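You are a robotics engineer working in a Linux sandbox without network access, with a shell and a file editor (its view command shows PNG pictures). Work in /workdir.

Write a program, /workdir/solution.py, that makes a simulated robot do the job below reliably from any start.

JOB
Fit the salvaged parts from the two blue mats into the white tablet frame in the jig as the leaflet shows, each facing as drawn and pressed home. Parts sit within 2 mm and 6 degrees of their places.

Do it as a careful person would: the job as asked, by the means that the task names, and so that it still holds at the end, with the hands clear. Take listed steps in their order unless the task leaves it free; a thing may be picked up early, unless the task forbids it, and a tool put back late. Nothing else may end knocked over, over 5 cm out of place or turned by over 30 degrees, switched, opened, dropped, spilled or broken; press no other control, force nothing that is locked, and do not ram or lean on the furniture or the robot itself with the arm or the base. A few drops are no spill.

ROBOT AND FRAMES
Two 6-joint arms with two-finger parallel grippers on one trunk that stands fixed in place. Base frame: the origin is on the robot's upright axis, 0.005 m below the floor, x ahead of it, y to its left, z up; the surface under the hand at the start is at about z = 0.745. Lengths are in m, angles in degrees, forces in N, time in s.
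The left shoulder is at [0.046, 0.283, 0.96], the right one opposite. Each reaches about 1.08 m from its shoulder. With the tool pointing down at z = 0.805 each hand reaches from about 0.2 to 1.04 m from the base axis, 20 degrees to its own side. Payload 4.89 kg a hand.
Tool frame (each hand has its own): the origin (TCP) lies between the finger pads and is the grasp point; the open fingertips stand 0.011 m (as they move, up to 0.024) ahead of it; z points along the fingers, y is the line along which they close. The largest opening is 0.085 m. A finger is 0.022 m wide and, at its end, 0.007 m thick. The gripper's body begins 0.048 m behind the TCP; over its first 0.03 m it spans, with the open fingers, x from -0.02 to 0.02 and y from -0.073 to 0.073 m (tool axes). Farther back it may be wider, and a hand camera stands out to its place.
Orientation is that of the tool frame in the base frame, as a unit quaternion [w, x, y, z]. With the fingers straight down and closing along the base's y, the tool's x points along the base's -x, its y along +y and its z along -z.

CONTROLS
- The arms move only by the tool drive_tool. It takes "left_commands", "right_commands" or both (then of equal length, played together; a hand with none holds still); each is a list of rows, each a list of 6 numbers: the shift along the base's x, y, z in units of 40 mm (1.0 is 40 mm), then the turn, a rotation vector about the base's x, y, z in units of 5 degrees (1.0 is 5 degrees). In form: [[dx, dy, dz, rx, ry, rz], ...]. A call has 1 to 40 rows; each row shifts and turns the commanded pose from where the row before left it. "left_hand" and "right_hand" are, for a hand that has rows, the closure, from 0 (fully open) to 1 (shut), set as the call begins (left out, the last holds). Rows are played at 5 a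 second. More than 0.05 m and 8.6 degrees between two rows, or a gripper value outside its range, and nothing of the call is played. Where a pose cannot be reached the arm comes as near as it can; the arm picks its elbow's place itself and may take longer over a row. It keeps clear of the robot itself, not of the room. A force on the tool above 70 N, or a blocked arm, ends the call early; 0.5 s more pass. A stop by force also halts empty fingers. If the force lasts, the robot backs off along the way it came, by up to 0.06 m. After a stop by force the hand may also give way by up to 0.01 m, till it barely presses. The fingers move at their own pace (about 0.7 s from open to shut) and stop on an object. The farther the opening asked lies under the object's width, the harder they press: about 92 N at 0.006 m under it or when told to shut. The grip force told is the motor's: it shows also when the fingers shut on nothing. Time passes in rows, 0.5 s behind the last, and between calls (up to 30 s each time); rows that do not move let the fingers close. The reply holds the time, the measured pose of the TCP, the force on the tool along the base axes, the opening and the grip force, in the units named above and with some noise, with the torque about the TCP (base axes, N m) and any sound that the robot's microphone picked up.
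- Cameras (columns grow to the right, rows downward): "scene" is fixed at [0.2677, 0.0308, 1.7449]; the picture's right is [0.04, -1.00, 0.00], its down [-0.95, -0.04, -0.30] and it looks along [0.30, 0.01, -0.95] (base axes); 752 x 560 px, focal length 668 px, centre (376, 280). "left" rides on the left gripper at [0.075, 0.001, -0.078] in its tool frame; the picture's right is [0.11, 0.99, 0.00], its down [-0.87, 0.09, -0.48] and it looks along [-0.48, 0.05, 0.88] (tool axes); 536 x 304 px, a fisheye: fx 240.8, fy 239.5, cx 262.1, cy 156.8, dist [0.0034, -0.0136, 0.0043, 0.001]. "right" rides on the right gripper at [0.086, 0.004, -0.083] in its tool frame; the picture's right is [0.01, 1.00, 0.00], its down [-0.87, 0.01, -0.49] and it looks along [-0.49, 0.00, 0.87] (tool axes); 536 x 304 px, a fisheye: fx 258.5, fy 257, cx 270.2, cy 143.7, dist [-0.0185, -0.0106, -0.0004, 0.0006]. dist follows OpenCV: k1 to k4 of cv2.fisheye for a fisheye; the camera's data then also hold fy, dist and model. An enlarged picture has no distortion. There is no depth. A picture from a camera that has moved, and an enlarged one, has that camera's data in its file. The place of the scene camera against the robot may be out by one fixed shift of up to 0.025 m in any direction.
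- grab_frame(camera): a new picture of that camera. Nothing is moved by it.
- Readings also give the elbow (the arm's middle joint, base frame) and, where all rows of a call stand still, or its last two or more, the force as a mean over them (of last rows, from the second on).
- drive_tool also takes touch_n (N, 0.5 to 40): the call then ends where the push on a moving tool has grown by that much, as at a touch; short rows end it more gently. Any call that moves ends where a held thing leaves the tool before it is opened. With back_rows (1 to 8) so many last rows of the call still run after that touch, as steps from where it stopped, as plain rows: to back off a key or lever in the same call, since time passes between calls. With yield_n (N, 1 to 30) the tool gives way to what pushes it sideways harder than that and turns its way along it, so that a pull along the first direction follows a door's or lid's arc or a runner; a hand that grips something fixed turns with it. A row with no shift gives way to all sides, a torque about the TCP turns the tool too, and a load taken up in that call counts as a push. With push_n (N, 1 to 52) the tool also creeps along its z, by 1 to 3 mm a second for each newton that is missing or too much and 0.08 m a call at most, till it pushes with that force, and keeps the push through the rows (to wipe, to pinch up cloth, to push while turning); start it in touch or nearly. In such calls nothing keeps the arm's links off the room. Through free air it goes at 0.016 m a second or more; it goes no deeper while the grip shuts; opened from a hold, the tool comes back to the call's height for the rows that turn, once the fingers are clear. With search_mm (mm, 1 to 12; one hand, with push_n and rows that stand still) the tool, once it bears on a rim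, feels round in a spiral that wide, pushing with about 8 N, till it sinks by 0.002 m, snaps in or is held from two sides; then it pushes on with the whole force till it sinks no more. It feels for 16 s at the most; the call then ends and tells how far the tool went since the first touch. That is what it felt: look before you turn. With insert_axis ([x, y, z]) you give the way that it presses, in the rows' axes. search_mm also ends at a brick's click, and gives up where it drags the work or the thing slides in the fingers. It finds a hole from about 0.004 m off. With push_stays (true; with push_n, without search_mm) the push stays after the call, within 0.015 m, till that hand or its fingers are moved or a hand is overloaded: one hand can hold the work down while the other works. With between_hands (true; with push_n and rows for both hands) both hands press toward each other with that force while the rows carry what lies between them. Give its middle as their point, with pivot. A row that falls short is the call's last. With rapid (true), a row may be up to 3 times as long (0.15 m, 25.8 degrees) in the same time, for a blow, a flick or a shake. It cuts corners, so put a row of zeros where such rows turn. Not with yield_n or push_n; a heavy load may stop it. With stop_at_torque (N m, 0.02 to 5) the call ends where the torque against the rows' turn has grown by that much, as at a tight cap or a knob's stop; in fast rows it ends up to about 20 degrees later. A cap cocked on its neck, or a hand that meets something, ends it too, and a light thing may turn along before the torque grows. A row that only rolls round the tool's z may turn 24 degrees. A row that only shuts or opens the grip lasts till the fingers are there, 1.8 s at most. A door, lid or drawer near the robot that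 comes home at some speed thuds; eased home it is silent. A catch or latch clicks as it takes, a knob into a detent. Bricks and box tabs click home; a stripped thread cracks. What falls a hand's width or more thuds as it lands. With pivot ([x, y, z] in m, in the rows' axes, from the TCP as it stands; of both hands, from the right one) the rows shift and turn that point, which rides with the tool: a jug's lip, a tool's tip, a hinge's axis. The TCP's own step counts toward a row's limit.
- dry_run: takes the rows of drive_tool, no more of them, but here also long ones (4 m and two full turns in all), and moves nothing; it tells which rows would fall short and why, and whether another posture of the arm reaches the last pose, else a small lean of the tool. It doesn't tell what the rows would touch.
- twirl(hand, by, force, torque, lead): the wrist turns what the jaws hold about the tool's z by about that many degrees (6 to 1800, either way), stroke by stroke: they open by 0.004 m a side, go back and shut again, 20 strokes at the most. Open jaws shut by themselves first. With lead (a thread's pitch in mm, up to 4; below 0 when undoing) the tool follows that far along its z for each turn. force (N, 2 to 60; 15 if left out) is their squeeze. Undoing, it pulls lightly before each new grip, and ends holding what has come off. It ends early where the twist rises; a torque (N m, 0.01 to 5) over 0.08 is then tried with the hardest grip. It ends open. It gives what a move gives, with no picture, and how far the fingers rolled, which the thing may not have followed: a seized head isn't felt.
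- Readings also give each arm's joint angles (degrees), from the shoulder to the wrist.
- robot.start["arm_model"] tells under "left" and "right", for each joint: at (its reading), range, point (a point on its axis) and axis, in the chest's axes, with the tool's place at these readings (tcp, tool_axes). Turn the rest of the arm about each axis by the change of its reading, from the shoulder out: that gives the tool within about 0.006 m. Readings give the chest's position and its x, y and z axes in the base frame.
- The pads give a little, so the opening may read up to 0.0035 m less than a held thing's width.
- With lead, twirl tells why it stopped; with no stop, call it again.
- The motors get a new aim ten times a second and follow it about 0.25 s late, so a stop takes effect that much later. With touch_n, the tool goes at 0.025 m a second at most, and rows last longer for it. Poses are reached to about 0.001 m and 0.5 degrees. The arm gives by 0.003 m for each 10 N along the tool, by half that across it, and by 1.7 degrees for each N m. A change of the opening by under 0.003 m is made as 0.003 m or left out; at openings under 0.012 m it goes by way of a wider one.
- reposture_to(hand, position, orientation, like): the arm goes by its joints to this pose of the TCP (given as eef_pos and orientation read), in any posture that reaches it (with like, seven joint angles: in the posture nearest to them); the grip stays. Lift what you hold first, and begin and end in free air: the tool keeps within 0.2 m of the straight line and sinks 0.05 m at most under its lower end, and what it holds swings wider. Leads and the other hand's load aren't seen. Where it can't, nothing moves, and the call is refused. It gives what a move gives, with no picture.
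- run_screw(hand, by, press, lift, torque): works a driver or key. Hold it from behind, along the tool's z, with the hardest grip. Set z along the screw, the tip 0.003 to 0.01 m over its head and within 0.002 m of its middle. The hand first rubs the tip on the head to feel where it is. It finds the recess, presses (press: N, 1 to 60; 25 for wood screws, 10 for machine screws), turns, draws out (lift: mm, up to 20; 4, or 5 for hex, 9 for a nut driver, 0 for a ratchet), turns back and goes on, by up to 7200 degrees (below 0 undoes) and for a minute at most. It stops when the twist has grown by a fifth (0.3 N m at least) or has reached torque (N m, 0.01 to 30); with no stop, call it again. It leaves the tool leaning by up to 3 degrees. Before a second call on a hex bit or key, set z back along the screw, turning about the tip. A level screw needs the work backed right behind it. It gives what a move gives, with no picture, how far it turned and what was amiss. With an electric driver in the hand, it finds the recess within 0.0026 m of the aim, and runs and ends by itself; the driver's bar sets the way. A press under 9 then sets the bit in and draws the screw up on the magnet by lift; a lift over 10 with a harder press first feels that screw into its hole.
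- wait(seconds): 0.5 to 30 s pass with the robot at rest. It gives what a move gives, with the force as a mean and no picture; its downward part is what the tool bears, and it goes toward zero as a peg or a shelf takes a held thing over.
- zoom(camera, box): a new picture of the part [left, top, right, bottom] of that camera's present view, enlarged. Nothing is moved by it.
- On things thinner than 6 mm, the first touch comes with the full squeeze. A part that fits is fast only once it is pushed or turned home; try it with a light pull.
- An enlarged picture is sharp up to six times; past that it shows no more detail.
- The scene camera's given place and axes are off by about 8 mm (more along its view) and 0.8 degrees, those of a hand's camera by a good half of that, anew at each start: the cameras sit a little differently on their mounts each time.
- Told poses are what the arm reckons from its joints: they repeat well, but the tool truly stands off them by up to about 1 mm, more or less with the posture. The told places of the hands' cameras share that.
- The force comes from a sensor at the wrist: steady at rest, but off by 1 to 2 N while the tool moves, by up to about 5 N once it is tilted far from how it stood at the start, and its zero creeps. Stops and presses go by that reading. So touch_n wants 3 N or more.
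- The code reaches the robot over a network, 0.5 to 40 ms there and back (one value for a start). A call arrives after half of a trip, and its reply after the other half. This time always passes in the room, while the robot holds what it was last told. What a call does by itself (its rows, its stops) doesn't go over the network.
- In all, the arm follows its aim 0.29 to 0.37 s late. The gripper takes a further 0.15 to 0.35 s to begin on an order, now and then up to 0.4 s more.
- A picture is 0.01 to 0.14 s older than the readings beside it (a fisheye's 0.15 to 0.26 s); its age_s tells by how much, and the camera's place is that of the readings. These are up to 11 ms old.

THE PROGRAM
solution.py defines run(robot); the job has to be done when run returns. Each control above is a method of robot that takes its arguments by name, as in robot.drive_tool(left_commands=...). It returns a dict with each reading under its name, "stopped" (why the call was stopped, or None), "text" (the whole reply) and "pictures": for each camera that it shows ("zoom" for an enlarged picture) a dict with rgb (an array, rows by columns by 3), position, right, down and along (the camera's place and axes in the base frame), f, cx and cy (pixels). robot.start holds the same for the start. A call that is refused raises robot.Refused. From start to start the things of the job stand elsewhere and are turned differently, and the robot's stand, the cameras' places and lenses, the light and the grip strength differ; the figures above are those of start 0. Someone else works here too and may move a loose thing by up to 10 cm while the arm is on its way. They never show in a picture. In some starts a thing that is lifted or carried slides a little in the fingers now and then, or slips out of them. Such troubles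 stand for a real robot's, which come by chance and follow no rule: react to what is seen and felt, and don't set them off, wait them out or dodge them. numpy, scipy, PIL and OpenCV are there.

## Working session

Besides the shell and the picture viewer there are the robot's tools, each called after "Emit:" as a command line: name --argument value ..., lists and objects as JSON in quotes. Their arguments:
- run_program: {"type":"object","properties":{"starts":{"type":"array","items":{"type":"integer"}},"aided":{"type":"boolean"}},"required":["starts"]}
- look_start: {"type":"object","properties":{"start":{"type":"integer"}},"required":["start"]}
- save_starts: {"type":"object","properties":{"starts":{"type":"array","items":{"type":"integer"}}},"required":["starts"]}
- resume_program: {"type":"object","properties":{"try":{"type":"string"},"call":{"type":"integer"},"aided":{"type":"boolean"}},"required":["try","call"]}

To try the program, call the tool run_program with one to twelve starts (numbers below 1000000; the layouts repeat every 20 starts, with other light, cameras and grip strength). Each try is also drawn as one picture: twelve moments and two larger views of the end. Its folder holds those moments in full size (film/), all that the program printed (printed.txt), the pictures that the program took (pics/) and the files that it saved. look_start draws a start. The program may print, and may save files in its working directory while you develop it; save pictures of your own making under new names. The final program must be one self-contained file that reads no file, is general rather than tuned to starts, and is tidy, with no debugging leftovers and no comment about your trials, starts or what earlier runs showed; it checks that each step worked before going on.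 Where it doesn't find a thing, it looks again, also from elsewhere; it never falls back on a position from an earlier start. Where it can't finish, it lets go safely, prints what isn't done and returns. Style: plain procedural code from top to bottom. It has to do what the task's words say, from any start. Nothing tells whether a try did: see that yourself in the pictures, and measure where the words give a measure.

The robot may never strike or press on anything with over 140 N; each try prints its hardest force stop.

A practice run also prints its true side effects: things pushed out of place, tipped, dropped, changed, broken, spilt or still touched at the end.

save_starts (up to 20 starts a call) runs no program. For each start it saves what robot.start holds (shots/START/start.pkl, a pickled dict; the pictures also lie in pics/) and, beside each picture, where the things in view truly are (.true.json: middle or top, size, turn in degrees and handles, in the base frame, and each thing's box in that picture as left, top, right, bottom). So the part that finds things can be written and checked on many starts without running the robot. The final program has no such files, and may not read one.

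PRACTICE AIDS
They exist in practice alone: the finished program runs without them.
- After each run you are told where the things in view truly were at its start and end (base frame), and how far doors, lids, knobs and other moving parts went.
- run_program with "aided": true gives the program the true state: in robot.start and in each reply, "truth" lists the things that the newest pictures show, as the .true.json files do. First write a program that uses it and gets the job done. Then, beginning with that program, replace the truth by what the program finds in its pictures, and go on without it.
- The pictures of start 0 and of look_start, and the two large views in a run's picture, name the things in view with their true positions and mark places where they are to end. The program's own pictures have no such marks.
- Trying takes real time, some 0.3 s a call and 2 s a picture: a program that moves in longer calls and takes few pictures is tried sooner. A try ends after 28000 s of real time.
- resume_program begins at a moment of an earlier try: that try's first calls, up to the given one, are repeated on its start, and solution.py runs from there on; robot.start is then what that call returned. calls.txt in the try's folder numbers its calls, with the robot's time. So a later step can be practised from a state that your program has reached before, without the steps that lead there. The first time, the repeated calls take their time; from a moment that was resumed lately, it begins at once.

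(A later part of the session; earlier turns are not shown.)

```bash
cd /workdir/dev; cat s2*.py
```

```text
# ---------------------------------------------------------------- geometry

inverse = np.linalg.inv
length = np.linalg.norm


def pose_of(position=(0, 0, 0), yaw=0, pitch=0, roll=0):
    pose = np.eye(4)
    pose[:3, :3] = Rotation.from_euler("ZYX", [yaw, pitch, roll], degrees=True).as_matrix()
    pose[:3, 3] = position
    return pose


def nudged(pose, change):
    """The pose shifted and turned in its own axes by (x, y, z, yaw, pitch, roll)."""
    return pose @ pose_of(change[:3], *change[3:6])


def angles_of(pose):
    return Rotation.from_matrix(pose[:3, :3]).as_euler("ZYX", degrees=True)


def raised(pose, height):
    return pose_of((0, 0, height)) @ pose


def level(pose, height=0):
    return pose_of(pose[:3, 3] + (0, 0, height), angles_of(pose)[0])


def turn_between(pose, other):
    return Rotation.from_matrix(other[:3, :3] @ pose[:3, :3].T).as_rotvec(degrees=True)


def carry(pose, points):
    return np.asarray(points, float) @ pose[:3, :3].T + pose[:3, 3]


def wrapped(angle, period=360):
    return (angle + period / 2) % period - period / 2


def best_of(matches):
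    """Of tuples that begin with a score, the one that scores highest."""
    return max(matches, key=lambda match: match[0])


def tip_reach(opening):
    """How far the fingertips stand ahead of the TCP: they swing on links."""
    return np.sqrt(57.15 ** 2 - (opening / 2 - 6) ** 2) - 33.15


def outside_by(patch, points):
    """Signed distance of the points from a patch's border."""
    x, y, width, depth, radius = patch[:5]
    gap = np.abs(points[..., :2] - (x, y)) - (width / 2 - radius, depth / 2 - radius)
    return length(np.maximum(gap, 0), axis=-1) + np.minimum(gap.max(axis=-1), 0) - radius


def patch_at(shapes, points):
    """Index of the patch that shows at each point, -1 for none."""
    index = np.full(len(points), -1)
    for i, shape in enumerate(shapes):
        index[outside_by(shape, points) < 0] = i
    return index


def border_of(shape, spacing):
    """Points on a patch's border, and the outward normals there."""
    x, y, width, depth, radius, height = shape
    if np.isclose(2 * radius, width):
        turn = np.linspace(0, 2 * np.pi, int(np.pi * width / spacing) + 4, endpoint=False)
        normals = np.c_[np.cos(turn), np.sin(turn), 0 * turn]
        return (x, y, height) + radius * normals, normals
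    points, normals = [], []
    for nx, ny in ((1, 0), (-1, 0), (0, 1), (0, -1)):
        half = max((depth if nx else width) / 2 - max(radius, 0.5), 0)
        count = int(2 * half / spacing) + 1
        for along in ((np.arange(count) + 0.5) / count * 2 - 1) * half:
            points.append((x + nx * width / 2 + ny * along, y + ny * depth / 2 + nx * along, height))
            normals.append((nx, ny, 0))
    return np.array(points), np.array(normals, float)


def build_model(drawing, scale, rough=False):
    """A drawing as edge points (with normal, colour step and drop) and as coloured spots.

    A rough model also counts edges that run into the foot of their side face.
    """
    shapes = np.array([patch[:6] for patch in drawing], float) * scale
    colours = np.array([patch[6] for patch in drawing], float)
    shiny = np.array([patch[6] in SHINY for patch in drawing])
    size = 2 * (np.abs(shapes[:, :2]) + shapes[:, 2:4] / 2).max(axis=0)
    spacing = np.clip(size.max() / 70, 0.4, 1.5)
    edges = []
    for i, shape in enumerate(shapes):
        points, normals = border_of(shape, spacing)
        inner, outer = patch_at(shapes, points - 0.1 * normals), patch_at(shapes, points + 0.3 * normals)
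        drop = shape[5] - np.where(outer < 0, 0, shapes[outer, 5])
        step = np.where(outer[:, None] < 0, 0, colours[i] - colours[outer])
        keep = (inner == i) & (outer < i) & (drop >= 0) & np.where(outer < 0, drop > 0, step.any(axis=1))
        step /= np.maximum(length(step, axis=1, keepdims=True), 1)
        step[shiny[i] | shiny[outer]] = 0
        edges.append(np.c_[points, normals, step, drop][keep])
    feet = edges[0] * (1, 1, 0, 1, 1, 1, 0, 0, 0, -1)
    edges = np.vstack(edges + [feet])
    spots = np.array(list(itertools.product(np.linspace(-0.46, 0.46, 24), repeat=2))) * size
    owner = patch_at(shapes, spots)
    spots, owner = np.c_[spots, shapes[owner, 5]][owner >= 0], owner[owner >= 0]
    corners = np.array([(-1, -1, 0), (1, -1, 0), (1, 1, 0), (-1, 1, 0)]) * np.r_[size / 2, 0]
    return SimpleNamespace(size=size, height=shapes[:, 5].max(), corners=corners, spacing=spacing, rough=rough,
                           points=edges[:, :3], normals=edges[:, 3:6], steps=edges[:, 6:9], drops=edges[:, 9],
                           spots=spots, colours=colours[owner])


# ---------------------------------------------------------------- seeing

FAINT, LIKELY, GOOD, SURE = 0.3, 0.45, 0.62, 0.8  # how well a model matches a view


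def to_pixels(lens, camera, points):
    local = carry(inverse(camera), points)
    flat = local[..., :2] / np.maximum(local[..., 2:], 1e-3)
    if lens.get("model") == "fisheye":
        radius = np.maximum(length(flat, axis=-1, keepdims=True), 1e-9)
        angle = np.arctan(radius)
        flat = flat / radius * angle * np.polyval([*lens["dist"][::-1], 1], angle ** 2)
    return flat * (lens["f"], lens.get("fy", lens["f"])) + (lens["cx"] - 0.5, lens["cy"] - 0.5)


def colours_at(view, points):
    """The picture's colours at a two-dimensional array of points."""
    pixels = to_pixels(view.lens, view.camera, points).astype(np.float32)
    return cv2.remap(view.image, pixels, None, cv2.INTER_LINEAR, borderMode=cv2.BORDER_REPLICATE)


def pixel_size(view, point):
    return length(point - view.camera[:3, 3]) / view.lens["f"]


def in_sight(view, points):
    """Which points are in the picture and not behind one of the view's blocking boxes."""
    pixels = to_pixels(view.lens, view.camera, points)
    seen = ((pixels > 3) & (pixels < np.array(view.image.shape[1::-1]) - 4)).all(axis=-1)
    for pose, low, high in view.blockers:
        eye = carry(inverse(pose), view.camera[:3, 3])
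        ray = carry(inverse(pose), points) - eye + 1e-9
        a, b = (np.array(low) - eye) / ray, (np.array(high) - eye) / ray
        enter, leave = np.minimum(a, b).max(axis=-1), np.maximum(a, b).min(axis=-1)
        seen &= (enter > leave) | (enter > 1) | (leave < 0)
    return seen


def gripper_boxes(tool, opening):
    """The fingers and the body as boxes in the hand's upright axes."""
    tip, inner = -tip_reach(opening), opening / 2
    boxes = [(tool, (-22, -inner - 45, tip + 40), (22, -inner + 2, 120)),
             (tool, (-22, inner - 2, tip + 40), (22, inner + 45, 120)), (tool, (-38, -45, 45), (38, 45, 150))]
    for side in (-1, 1):
        boxes.append((tool, (-11.5, side * (inner + 0.3), tip), (11.5, side * (inner + 9), tip + 42)))
        boxes.append((tool, (-9, side * (inner + 7), tip + 1), (9, side * (inner + 20), tip + 42)))
    return boxes


def without(view, things):
    """The view with what lies behind these (model, pose) pairs counted as hidden."""
    boxes = [(pose, (*(-model.size / 2 - 1.5), -2), (*(model.size / 2 + 1.5), model.height + 0.5))
             for model, pose in things]
    return SimpleNamespace(**{**vars(view), "blockers": view.blockers + boxes})


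def clean_edges(view, model, pose):
    """The edge points that show clearly, and the room round each up to the other edge of its side face."""
    to_eye = carry(inverse(pose), view.camera[:3, 3]) - model.points
    face = np.abs(model.drops) * (to_eye * model.normals).sum(axis=1) / to_eye[:, 2]
    clear = (face > 1) | ((face < 0.25) | model.rough) & (model.drops >= 0)
    index = np.flatnonzero(in_sight(view, carry(pose, model.points)) & clear)
    return index, np.where(face > 1, face / 2, np.inf)[index]


def measure_edges(view, model, pose, span):
    """Seek each edge within the span: the indices found, where they are, and how many were sought."""
    index, room = clean_edges(view, model, pose)
    if not len(index):
        return index, np.zeros((0, 3)), 0
    points, normals, steps = model.points[index], model.normals[index], model.steps[index]
    pixel = pixel_size(view, pose[:3, 3])
    count = max(int(2 * span / pixel), 4)
    offsets = np.arange(-count, count + 1) * pixel / 2
    lines = points[:, None] + offsets[:, None] * normals[:, None]
    sideways = np.cross(normals, (0, 0, model.spacing))[:, None]
    profile = np.mean([colours_at(view, carry(pose, lines + k * sideways)) for k in np.linspace(-0.5, 0.5, 5)], axis=0)
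    slope = cv2.Sobel(cv2.GaussianBlur(profile, (7, 1), 1.2), -1, 1, 0, ksize=1)
    slope /= profile.mean(axis=(1, 2), keepdims=True) + 30
    strength = np.where(steps.any(axis=1)[:, None], -(slope * steps[:, None]).sum(axis=2), length(slope, axis=2))
    before, middle, after = strength[:, :-2], strength[:, 1:-1], strength[:, 2:]
    peaks = np.where((middle > before) & (middle >= after) & (middle > 0.025), middle, 0)
    away = offsets[1:-1] / np.minimum(room, offsets[-1])[:, None]
    peaks *= np.exp(-away ** 2) * (np.abs(away) < 1)
    best = peaks.argmax(axis=1)
    at = np.arange(len(index)), best
    bend = np.minimum(before[at] - 2 * middle[at] + after[at], -1e-9)
    offset = offsets[best + 1] + pixel / 4 * (before[at] - after[at]) / bend
    found = peaks[at] > 0
    return index[found], carry(pose, points + offset[:, None] * normals)[found], len(index)


def edge_errors(model, pose, eye, index, seen, scale=1.0):
    """How far the lines of sight through the seen points pass from the model's edges."""
    back = inverse(pose)
    eye = carry(back, eye)
    rays, points = carry(back, seen) - eye, model.points[index] * scale
    hits = eye + rays * ((points[:, 2] - eye[2]) / rays[:, 2])[:, None]
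    return ((hits - points) * model.normals[index]).sum(axis=1)


def softened(errors, width):
    """Errors for a least-squares fit in which those beyond the width hardly count."""
    return np.sign(errors) * np.sqrt(np.log1p((errors / width) ** 2))


def fit_pose(views, model, guess, freedom, spans=(1.5, 0.8, 0.5)):
    """Fit the model's edges to the views. Freedom tells how far each of the six values may be out.

    Returns the pose and the share of the edges that were seen where it has them.
    """
    freedom, change, share = np.array(freedom, float), np.zeros(6), 0.0
    for span in spans:
        found = [(view.camera[:3, 3], *measure_edges(view, model, nudged(guess, change * freedom), span))
                 for view in views]
        if sum(len(index) for _, index, _, _ in found) < 12:
            return guess, 0.0

        def errors(change):
            pose = nudged(guess, change * freedom)
            return np.concatenate([edge_errors(model, pose, eye, index, seen) for eye, index, seen, _ in found])

        change = least_squares(lambda c: np.r_[0.4 * softened(errors(c), span / 4), c], change,
                               x_scale="jac", ftol=1e-4).x
        near = max(0.25, 0.7 * max(pixel_size(view, guess[:3, 3]) for view in views))
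        share = np.sum(np.abs(errors(change)) < near) / sum(sought for *_, sought in found)
    return nudged(guess, change * freedom), share


def colour_error(view, model, pose):
    """How unlike the drawing's colours those at this pose are; brightness counts little."""
    spots = carry(pose, model.spots)
    seen = in_sight(view, spots)
    if seen.mean() < 0.3:
        return np.inf
    ratio = np.log((colours_at(view, spots[None, seen])[0] + 25) / (model.colours[seen] + 25))
    light = ratio.mean(axis=1)
    tint = length(ratio - light[:, None], axis=1).mean()
    tint += 4 * max(tint - 0.12 - np.log(model.colours + 25).std(axis=1).mean(), 0)
    return tint + 0.3 * np.abs(light - np.median(light)).mean() + 0.5 * max(abs(np.median(light)) - 0.35, 0)


def ground_grid(centre, radius, cell):
    """A level square of points round the centre; rows run along y, columns along x."""
    steps = np.arange(-int(radius / cell), int(radius / cell) + 1) * cell
    x, y = np.meshgrid(steps, steps)
    return np.dstack([x, y, 0 * x]) + centre


def edge_features(view, grid, cell):
    """For each cell the direction of the brightness step, and the line of any colour step."""
    shrink = cell / pixel_size(view, grid.mean(axis=(0, 1)))
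    smooth = SimpleNamespace(**{**vars(view), "image": cv2.GaussianBlur(view.image, (0, 0), 0.4 * shrink)})
    image = np.log(colours_at(smooth, grid) + 30)
    gx, gy = cv2.Sobel(image, -1, 1, 0) / 8, cv2.Sobel(image, -1, 0, 1) / 8
    power = (gx ** 2 + gy ** 2).mean(axis=2)
    power = (power + cv2.GaussianBlur(power, (0, 0), 1.5)) / 2 + 0.025 ** 2
    features = np.dstack([gx.mean(axis=2) / np.sqrt(power), gy.mean(axis=2) / np.sqrt(power),
                          (gx ** 2 - gy ** 2).mean(axis=2) / power, (2 * gx * gy).mean(axis=2) / power])
    return (features * in_sight(view, grid)[..., None]).astype(np.float32)


def candidates(view, model, guess, radius, turn=180, count=4):
    """The level poses within the radius and turn of the guess whose edges match best."""
    centre, eye = guess[:3, 3], view.camera[:3, 3]
    reach = length(model.size) / 2
    cell = max(np.clip(reach / 45, 0.35, 2.5), 0.8 * pixel_size(view, centre), radius / 300)
    half = int((reach + model.height) / cell) + 2
    grid = ground_grid(centre, radius + (half + 1) * cell, cell)
    features = edge_features(view, grid, cell)
    yaws = angles_of(guess)[0] + np.linspace(-turn, turn, 2 * int(np.radians(turn) * reach / cell / 2.5) + 3)
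    sign = np.where(np.abs(model.steps.sum(axis=1)) > 1.5, -np.sign(model.steps.sum(axis=1)), 0)
    best, best_yaw, upper = -np.inf, 0, model.drops >= 0
    for yaw in yaws:
        pose = pose_of(centre, yaw)
        rays = carry(pose, model.points) - eye
        cells = (eye + rays * ((centre[2] - eye[2]) / rays[:, 2:]) - centre) / cell + half
        column, row = np.clip(np.rint(cells[:, :2]).astype(int), 0, 2 * half).T
        nx, ny, _ = pose[:3, :3] @ model.normals.T
        template = np.zeros((2 * half + 1, 2 * half + 1, 4), np.float32)
        wanted = np.c_[sign * nx, sign * ny, (sign == 0) * (nx ** 2 - ny ** 2), (sign == 0) * 2 * nx * ny]
        np.add.at(template, (row[upper], column[upper]), wanted[upper])
        score = cv2.matchTemplate(features, template, cv2.TM_CCORR) / upper.sum()
        best_yaw, best = np.where(score > best, yaw, best_yaw), np.maximum(score, best)
    places, poses = grid[half:-half, half:-half], []
    for _ in range(count):
        at = np.unravel_index(best.argmax(), best.shape)
        if best[at] > 0.15:
            poses.append(pose_of(places[at], best_yaw[at]))
        best[length(places - places[at], axis=2) < max(0.3 * model.size.min(), 2)] = 0
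    return poses


def recognise(view, model, guess, radius, turn=180, heights=(0,)):
    """How well (up to 1) and where the thing shows best within the radius and turn of the guess."""
    best = 0.0, guess
    for height in heights:
        poses = candidates(view, model, raised(guess, height), radius, turn)
        if poses and turn == 180:
            poses.append(nudged(poses[0], (0, 0, 0, 180)))
        for pose in poses:
            pose, share = fit_pose([view], model, pose, (3, 3, 2, 5, 1, 1))
            quality = share - 0.5 * colour_error(view, model, pose)
            if quality > best[0]:
                best = quality, pose
        if best[0] > SURE:
            break
    return best


def triangulate(views, poses, model):
    """The first of the poses, shifted to where the lines of sight to the thing's top cross."""
    top = (0, 0, model.points[model.drops >= 0, 2].mean())
    points = [carry(pose, top) for pose in poses]
    rays = [point - view.camera[:3, 3] for view, point in zip(views, points)]
    across = [np.eye(3) - np.outer(ray, ray) / (ray @ ray) for ray in rays]
    crossing = np.linalg.solve(sum(across), sum(matrix @ point for matrix, point in zip(across, points)))
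    return pose_of(crossing - points[0]) @ poses[0]


def settle(views, model, sighting):
    """How well and where the thing fits all the views; its height and tilt are sought along the first line of sight."""
    ray, wide, matches = (sighting - views[0].camera)[:3, 3], 1.5 + model.size.max() / 25, []
    for height in range(-8, 17, 4):
        pose, share = fit_pose(views, model, pose_of(ray * height / ray[2]) @ sighting, (3, 3, 6, 5, 15, 15),
                               (wide, wide, wide / 2, 1, 0.5))
        matches.append((share - 0.5 * np.median([colour_error(view, model, pose) for view in views]), pose))
    quality, pose = best_of(matches)
    if np.ptp(carry(pose, model.corners)[:, 2]) < 2.8:
        pose = level(nudged(pose, (0, 0, model.height)), -model.height)
    return quality, pose


def dimple_contrast(view, model, pose):
    """How strongly small spots stand out from the grain on the thing's upper face."""
    grid = ground_grid((0, 0, model.height), 0.37 * model.size.min(), 0.15)
    image = cv2.GaussianBlur(np.log(colours_at(view, carry(pose, grid)).mean(axis=2) + 25), (0, 0), 2.5)
    xx, yy, xy = (cv2.Sobel(image, -1, *order)[6:-6, 6:-6] for order in ((2, 0), (0, 2), (1, 1)))
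    roundness = np.abs(xx + yy) - np.hypot(xx - yy, 2 * xy)
    return roundness.max() / (np.median(np.abs(xx + yy)) + 0.001)
```

```bash
cd /workdir/dev; cat s3*.py s4*.py
```

```text
# ---------------------------------------------------------------- the hands

UPRIGHT = np.diag([-1.0, 1.0, -1.0, 1.0])
STILL = [0.0] * 6
WIDEST = 85.1
TABLE = 745


def read(hand, what):
    return np.array(hand.reply[hand.name + "_" + what])


def opening_of(hand):
    return 1000 * float(read(hand, "gripper_width"))


def hand_pose(hand):
    """The TCP's pose in upright axes: z away from the fingertips, y along the closing, the camera at -x."""
    pose = pose_of(1000 * read(hand, "eef_pos"))
    pose[:3, :3] = Rotation.from_quat(np.roll(read(hand, "orientation"), -1)).as_matrix()
    return pose @ UPRIGHT


def fingertips(hand):
    return carry(hand_pose(hand), (0, 0, -tip_reach(opening_of(hand))))


def holds(hand):
    return opening_of(hand) > 1 and read(hand, "grasp_force") > 4


def load_on(hand):
    return np.array(hand.reply.get(hand.name + "_mean force", read(hand, "force")))


def told_camera(picture):
    pose = pose_of(1000 * np.array(picture["position"]))
    pose[:3, :3] = Rotation.from_matrix(np.c_[picture["right"], picture["down"], picture["along"]]).as_matrix()
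    return pose


def new_hand(robot, name):
    fisheye = robot.start["pictures"][name]
    axis = 1000 * np.array(robot.start["arm_model"][name]["point"][0][:2])
    hand = SimpleNamespace(robot=robot, name=name, reply=robot.start, fisheye=fisheye, axis=axis, fix=np.eye(4),
                           gain=130 / np.median(fisheye["rgb"]), snapped=False)
    hand.mount = inverse(hand_pose(hand)) @ told_camera(fisheye)
    return hand


def wrist_turn(hand, pose):
    """The direction of the arm at this pose, and how far the hand is turned from it."""
    x, y = pose[:2, 3] - hand.axis
    bearing = np.degrees(np.arctan2(y, x) + np.sign(hand.axis[1]) * np.arcsin(min(133 / np.hypot(x, y), 1)))
    return bearing, wrapped(angles_of(pose)[0] - bearing)


def row(shift=(0, 0, 0), turn=(0, 0, 0)):
    return [float(value) for value in (*np.divide(shift, 40), *np.divide(turn, 5))]


def drive(hand, rows, opening=None, **options):
    if opening is not None:
        options[hand.name + "_hand"] = float(np.clip(1 - opening / WIDEST, 0, 1))
    hand.reply = hand.robot.drive_tool(**{hand.name + "_commands": rows}, **options)
    heard = " ".join(line for line in hand.reply["text"].splitlines() if line.startswith("heard"))
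    if "snap" in heard or "pop" in heard:
        hand.snapped = heard.rfind("snap") > heard.rfind("pop")
    return hand.reply


def move(hand, goal, opening=None, stride=40):
    """Go straight to the pose, in the motors' whole steps, turning the way round that the wrist allows."""
    start = hand_pose(hand)
    end = pose_of(start[:3, 3] + np.rint((goal - start)[:3, 3]))
    end[:3, :3] = Rotation.from_rotvec(np.rint(2 * turn_between(start, goal)) / 2, degrees=True).as_matrix() @ start[:3, :3]
    a, b = (np.r_[pose[:3, 3], sum(wrist_turn(hand, pose)), angles_of(pose)[1:]] for pose in (start, end))
    count = int(max(length((b - a)[:3]) / stride, length((b - a)[3:]) / 8)) + 1
    way = [pose_of(values[:3], *values[3:]) for values in np.linspace(a, b, count + 1)]
    rows = [row((q - p)[:3, 3], turn_between(p, q)) for p, q in zip(way, way[1:])] + [STILL] * 2
    for first in range(0, len(rows), 40):
        if drive(hand, rows[first:first + 40], opening)["stopped"]:
            raise RuntimeError("the %s arm was stopped: %s" % (hand.name, hand.reply["stopped"]))


def lower(hand, depth, force=4):
    """Go down slowly by that much at most; tells whether something was touched."""
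    return bool(drive(hand, [row((0, 0, -1))] * max(round(depth), 1), touch_n=force)["stopped"])


def rise(hand, height, opening=None):
    count = int(height / 25) + 1
    drive(hand, [row((0, 0, height / count))] * count, opening)


def point_camera(hand, point, distance, yaw, tilt, opening=WIDEST):
    """Set the hand's camera that far from the point, looking at it."""
    goal = pose_of(point, yaw, tilt)
    goal[:3, 3] -= goal[:3, :3] @ carry(hand.mount, (0, 0, distance))
    move(hand, goal, opening)


def park(hand):
    place = pose_of((400, 1.2 * hand.axis[1], TABLE + 200))
    if length((hand_pose(hand) - place)[:3, 3]) > 20:
        move(hand, place)


def let_go(hand):
    """Put down whatever the hand holds, right where it is, and get clear of the work."""
    if holds(hand):
        lower(hand, 40) or lower(hand, 40)
        drive(hand, [STILL], opening_of(hand) + 6)
    rise(hand, max(TABLE + 70 - fingertips(hand)[2], 1))


def stitched(pictures):
    """One lens and image from enlarged pictures that were all taken from one place."""
    f = np.median([p["f"] for p in pictures])
    frames = np.array([(np.array([(0, 0), p["rgb"].shape[1::-1]]) - (p["cx"], p["cy"])) * f / p["f"] for p in pictures])
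    low, high = frames[:, 0].min(axis=0), frames[:, 1].max(axis=0)
    image = np.full((*np.rint(high - low).astype(int)[::-1], 3), np.nan, np.float32)
    for picture, (x, y) in zip(pictures, frames[:, 0] - low):
        k = f / picture["f"]
        tile = cv2.warpAffine(np.float32(picture["rgb"]), np.array([(k, 0, x + (k - 1) / 2), (0, k, y + (k - 1) / 2)]),
                              image.shape[1::-1], borderValue=(np.nan,) * 3)
        shared = (image > 20) & (tile > 20)
        exposure = np.median(image[shared] / tile[shared]) if shared.any() else 1
        image = np.where(np.isnan(image), exposure * tile, image)
    return {**pictures[0], "rgb": np.nan_to_num(image), "f": f, "fy": f, "cx": -low[0], "cy": -low[1]}


def look(hand, points=None, tile=300):
    """A view from the hand's camera: all of it, or round the points, enlarged in tiles of at most so many pixels."""
    tool = hand_pose(hand)
    if points is None:
        picture = hand.robot.grab_frame(camera=hand.name)["pictures"][hand.name]
    else:
        pixels = to_pixels(hand.fisheye, tool @ hand.mount @ hand.fix, points)
        size = np.array(hand.fisheye["rgb"].shape[1::-1])
        low = np.clip(pixels.min(axis=0), 0, size - 40)
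        high = np.clip(pixels.max(axis=0), low + 40, size)
        counts = np.ceil((high - low) / tile).astype(int)
        overlap = 16
        step = (high - low - overlap) / counts
        boxes = [np.r_[low + step * at, low + step * at + step + overlap] for at in np.ndindex(*counts)]
        picture = stitched([hand.robot.zoom(camera=hand.name, box=np.rint(box).astype(int).tolist())["pictures"]["zoom"]
                            for box in boxes])
    image = cv2.GaussianBlur((picture["rgb"] * hand.gain).astype(np.float32), (0, 0), 0.6)
    return SimpleNamespace(lens=picture, camera=told_camera(picture) @ hand.fix, image=image,
                           blockers=gripper_boxes(tool, opening_of(hand)))


def around(model, pose, margin):
    """The corners of a thing's outline, widened by the margin."""
    return carry(pose, model.corners + margin * np.sign(model.corners))


# ---------------------------------------------------------------- finding the frame and the parts

JIG = 17  # how far the jig stands out round the frame
STAND = 8  # how high the parts' stands are over the mats
LEAFLET = 125  # the leaflet stands farther than this behind the frame's middle, leaning back


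def spot_frame(hand):
    """Look over the table from high up till the frame shows; returns its rough pose and scale."""
    for x, y in ((600, 0), (560, 200), (560, -200), (430, 0)):
        guess = pose_of((x, y, TABLE + 12))
        point_camera(hand, guess[:3, 3], 450, 0, 12)
        view = look(hand)
        for scale in (1.0, 0.94, 1.06, 0.88, 1.12):
            model = build_model(DRAWINGS["frame"], scale)
            for pose in candidates(view, model, guess, 300, count=1):
                nearer = look(hand, around(model, pose, 30))
                pose, share = fit_pose([nearer], model, pose, (9, 9, 30, 5, 0.3, 0.3), (6, 4, 2, 1.5))
                if share > 0.6:
                    eye = nearer.camera[:3, 3]
                    stretch = (guess[2, 3] - eye[2]) / (pose[2, 3] - eye[2])
                    return pose_of(eye + stretch * (pose[:3, 3] - eye), angles_of(pose)[0]), scale * stretch
    raise RuntimeError("the frame is not to be seen")


def sight_frame(view, model, guess, radius, turn):
    """The frame's pose in this view, or None."""
    for height in (0, -8, 8, -16, 16):
        for pose in candidates(view, model, nudged(guess, (0, 0, height)), radius, turn, count=1):
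            pose, share = fit_pose([view], model, pose, (9, 9, 15, 3, 2, 2), (5, 3, 2, 1.2))
            if share > 0.6:
                return pose
    return None


def calibrate(hand, frame, scale):
    """From six views of the frame and a touch, find how the hand's camera sits, the frame's pose and its scale."""
    model, sightings, whites = build_model(DRAWINGS["frame"], scale), [], []
    for aside, distance, yaw, tilt in ((0, 320, 0, 0), (0, 220, -85, 0), (80, 220, 0, 0), (0, 220, 85, 0),
                                       (-80, 220, 0, 0), (0, 170, 0, 20)):
        point_camera(hand, frame[:3, 3] + (0, aside, 0), distance, yaw, tilt)
        view = look(hand, around(model, frame, 15), 600)
        pose = sight_frame(view, model, frame, 30, 4)
        if pose is not None:
            index, seen, _ = measure_edges(view, model, pose, 1.0)
            sightings.append((told_camera(view.lens), index, carry(inverse(view.camera), seen)))
            white = carry(pose, model.spots[(model.colours == WHITE).all(axis=1)])
            whites.append(np.median(colours_at(view, white[None, in_sight(view, white)])[0], axis=0))
    if len(sightings) < 5:
        raise RuntimeError("the %s camera does not see the frame well" % hand.name)

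    def errors(values, touches):
        pose, cameras = nudged(frame, values[6:12]), [nudged(told, values[:6]) for told, _, _ in sightings]
        return np.concatenate([edge_errors(model, pose, camera[:3, 3], index, carry(camera, seen), 1 + values[12])
                               for camera, (_, index, seen) in zip(cameras, sightings)]
                              + [np.full(300, carry(inverse(pose), tip)[2]) for tip in touches])

    values = least_squares(errors, np.zeros(13), x_scale="jac", loss="soft_l1", f_scale=0.3, args=([],)).x
    move(hand, pose_of(nudged(frame, values[6:12])[:3, 3] + (0, 0, tip_reach(0) + 14)), 0)
    if not lower(hand, 28):
        raise RuntimeError("the %s hand does not feel the frame" % hand.name)
    tip = fingertips(hand)
    note("touch", carry(inverse(nudged(frame, values[6:12])), tip))  #DEV
    rise(hand, 60)
    values = least_squares(errors, values, x_scale="jac", loss="soft_l1", f_scale=0.3, args=([tip],)).x
    hand.fix, frame = nudged(np.eye(4), values[:6]), nudged(frame, values[6:12])
    hand.gain = hand.gain / np.median(whites, axis=0) * WHITE
    note("calibrate", hand.name, len(sightings), values[:6], 1000 * scale * (1 + values[12]), frame)  #DEV
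    return frame, scale * (1 + values[12])


def find_mats(hand, frame):
    """The corners of the two blue mats."""
    centre, cell = frame[:3, 3] - (0, 0, 10), 3
    grid = ground_grid(centre, 650, cell)
    mask = np.zeros(grid.shape[:2], bool)
    for aside in (0, 150, -150):
        point_camera(hand, centre + (-20, aside, 0), 480, 0, 12)
        view = look(hand)
        red, green, blue = colours_at(view, grid).transpose(2, 0, 1)
        mask |= (blue > 1.3 * red) & (blue > green) & (blue > 40) & in_sight(view, grid)
        solid = cv2.morphologyEx(mask.astype(np.uint8), cv2.MORPH_OPEN, np.ones((3, 3), np.uint8))
        boxes = [cv2.minAreaRect(outline) for outline in cv2.findContours(solid, cv2.RETR_EXTERNAL, cv2.CHAIN_APPROX_SIMPLE)[0]
                 if cv2.contourArea(outline) * cell ** 2 > 20000]
        mats = [grid[0, 0] + np.c_[cell * cv2.boxPoints(box), np.zeros(4)] for box in boxes]
        if len(mats) >= 2:
            return sorted(mats, key=lambda mat: length(mat.mean(axis=0) - centre))[:2]
    raise RuntimeError("the two blue mats are not to be seen")


def use_hand(job, hand):
    """Get the other hand out of this one's way."""
    for other in job.hands:
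        if other is not hand:
            park(other)
    return hand


def nearer_hand(job, place):
    return use_hand(job, min(job.hands, key=lambda hand: length(place[:2] - hand.axis)))


def square(place, half):
    return place + [(x, y, 0) for x in (-half, half) for y in (-half, half)]


def is_plain(part):
    return len(DRAWINGS[part.name]) == 1


def seat_of(job, part):
    return job.frame @ part.seat


def other_parts(job, part):
    """The models and poses of the other parts, as far as they are known."""
    return [(other.model, seat_of(job, other) if other.done else other.pose)
            for other in job.parts if other is not part and not other.lost]


def survey(job, corners, yaw=0):
    """A sharp view of the area between the corners, and the area's middle."""
    middle = pose_of((*corners[:, :2].mean(axis=0), job.frame[2, 3] - 3))
    hand = nearer_hand(job, middle[:3, 3])
    point_camera(hand, middle[:3, 3], 380, yaw, 12)
    return look(hand, corners, 130), middle


def spot_parts(job):
    """Give each part the place on the mats where it shows best; the richly marked ones choose first."""
    surveys, found = [survey(job, mat) for mat in job.mats], []
    keep("survey", views=[v for v, _ in surveys], middles=[m for _, m in surveys], scale=job.scale)  #DEV
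    for part in sorted(job.parts, key=lambda part: (is_plain(part), -part.model.size.prod())):
        quality, part.pose = best_of(recognise(without(view, other_parts(job, part)), part.model, middle, 150)
                                     for view, middle in surveys)
        note("spot", part.name, quality, part.pose)  #DEV
        if quality > FAINT and (quality < LIKELY or not found):
            quality, part.pose, _ = examine(job, part, part.pose[:3, 3], [TOP])
        elif found:
            part.pose = level(part.pose, (found[0].pose - part.pose)[2, 3])
        part.home, part.lost = part.pose, quality < LIKELY
        if not part.lost:
            found.append(part)
    for part in job.parts:
        if part.lost:
            adopt(part, search(job, part))
            part.home = part.pose


def odds(part, face, views, pose):
    """What is added to a face's match. A can's top is dimpled; the key counts as top up till it fails to snap in."""
    if not is_plain(part) or face == SIDE:
        return 0.2 * (face == TOP)
    top_up = not part.doubted
    if part.name.endswith("can"):
        top_up = np.mean([dimple_contrast(view, part.faces[face], pose) for view in views]) > 6
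    return 0 if top_up == (face == TOP) else -1


def examine(job, part, place, faces, margin=8):
    """Look at the place from above and from two sides: how well the part shows there, its pose and its upper face."""
    within = (np.abs(carry(inverse(job.frame), place)[:2]) < job.model.size / 2 + JIG).all()
    place, size = np.r_[place[:2], job.frame[2, 3] - (0 if within else 7)], part.model.size.max()
    hand, radius, views = nearer_hand(job, place), margin + size / 3, []
    for yaw, tilt in ((0, 20), (55, 0), (-55, 0)):
        point_camera(hand, place, 185, yaw, tilt)
        views.append(without(look(hand, square(place, radius + size / 2 + 8), 600), other_parts(job, part)))
        if len(views) == 1:
            sightings = [recognise(views[0], part.faces[face], pose_of(place), radius, heights=(0, 5, -5))
                         for face in faces]
            if best_of(sightings)[0] < FAINT:
                note("  examine", "-", best_of(sightings)[0], place)  #DEV
                return 0.0, pose_of(place), TOP
    keep("examine " + part.name, views=views, place=place, radius=radius, scale=job.scale, frame=job.frame, all=_D.truth)  #DEV
    matches = []
    for face, (from_above, sighting) in zip(faces, sightings):
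        quality, pose = settle(views, part.faces[face], sighting)
        note("  examine", face, quality, from_above, odds(part, face, views, pose), pose)  #DEV
        matches.append((quality + odds(part, face, views, pose), max(quality, (quality + from_above) / 2), pose, face))
    return best_of(matches)[1:]


def adopt(part, match):
    _, part.pose, part.face = match
    part.model, part.lost = part.faces[part.face], False


def by_leaflet(job, part, place):
    return place[0] > max(job.frame[0, 3] + LEAFLET, part.home[0, 3] + 10)


def search(job, part):
    """Seek a missing part on and round the mats and the frame, nearest to its last place first."""
    places = [(mat.mean(axis=0) + corner) / 2 for mat in job.mats for corner in mat] + [job.frame[:3, 3]]
    places.sort(key=lambda place: length(place - part.pose[:3, 3]))
    rounds = [(0, TOP), (45, TOP)] + [(0, BACK), (0, SIDE)] * (len(part.faces) > 1)
    for (yaw, face), place in itertools.product(rounds, [part.pose[:3, 3], *places]):
        view, middle = survey(job, square(place, 150), yaw)
        quality, pose = recognise(without(view, other_parts(job, part)), part.faces[face], middle, 150, heights=(-8, 2))
        note("search", part.name, place, quality, pose)  #DEV
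        keep("search " + part.name, views=[view], middle=middle, pose=pose, scale=job.scale)  #DEV
        if quality > (GOOD if face != TOP or by_leaflet(job, part, pose[:3, 3]) else FAINT):
            match = examine(job, part, pose[:3, 3], range(len(part.faces)))
            if match[0] > (GOOD if match[2] == TOP else SURE):
                return match
    raise LookupError("the %s is not to be seen" % part.name)


def overview(job, part):
    """A view of the part's first place, the frame and what lies round them."""
    corners = np.vstack([square(part.home[:3, 3], 130), around(job.model, job.frame, 40)])
    middle = (corners.min(axis=0) + corners.max(axis=0)) / 2
    hand = nearer_hand(job, part.home[:3, 3])
    point_camera(hand, middle + (70, 0, 0), 450, 0, 12)
    return look(hand, corners, 220)


def changed_places(job, part, before):
    """The places, apart from the part's first one, where a new overview differs most from the earlier one."""
    after, size = overview(job, part), part.faces[TOP].size
    keep("change " + part.name, views=[before, after], frame=job.frame, home=part.home, scale=job.scale)  #DEV
    grid = ground_grid((part.home + job.frame)[:3, 3] / 2, 380, 1)
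    old, new = colours_at(before, grid), colours_at(after, grid)
    seen = in_sight(before, grid) & in_sight(after, grid) & old.any(axis=2) & new.any(axis=2)
    seen &= outside_by((0, 0, *size, 0), carry(inverse(part.home), grid)) > 0
    seen = cv2.erode(np.uint8(seen), np.ones((11, 11))) > 0
    old, new = (cv2.GaussianBlur(np.log(image + 25), (0, 0), 0.7) for image in (old, new))
    new -= np.median((new - old)[seen], axis=0)
    change = length(new - np.clip(new, cv2.erode(old, None), cv2.dilate(old, None)), axis=2)
    change = cv2.GaussianBlur(np.tanh(np.maximum(change / 0.15 - 0.3, 0)) * seen, (0, 0), size.mean() / 4)
    peaks = (change == cv2.dilate(change, np.ones((21, 21)))) & (change > 0.2)
    for value, place in sorted(zip(change[peaks], grid[peaks]), key=lambda p: -p[0])[:4]: note("  change", value, place)  #DEV
    return [place for place in grid[peaks][np.argsort(-change[peaks])] if not by_leaflet(job, part, place)][:3]


def find_again(job, part, before):
    """Find where and how the part lies now: where it was left, where something has changed, or anywhere."""
    faces = range(len(part.faces))
    match = (0, part.pose, TOP) if part.lost else examine(job, part, part.pose[:3, 3], faces, 14)
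    if match[0] < SURE:
        for place, margin in [(place, 8) for place in changed_places(job, part, before)] + [(part.home[:3, 3], 35)]:
            match = best_of([match, examine(job, part, place, faces, margin)])
            if match[0] > GOOD:
                break
    adopt(part, match if match[0] > (LIKELY if match[2] == TOP else GOOD) else search(job, part))
```

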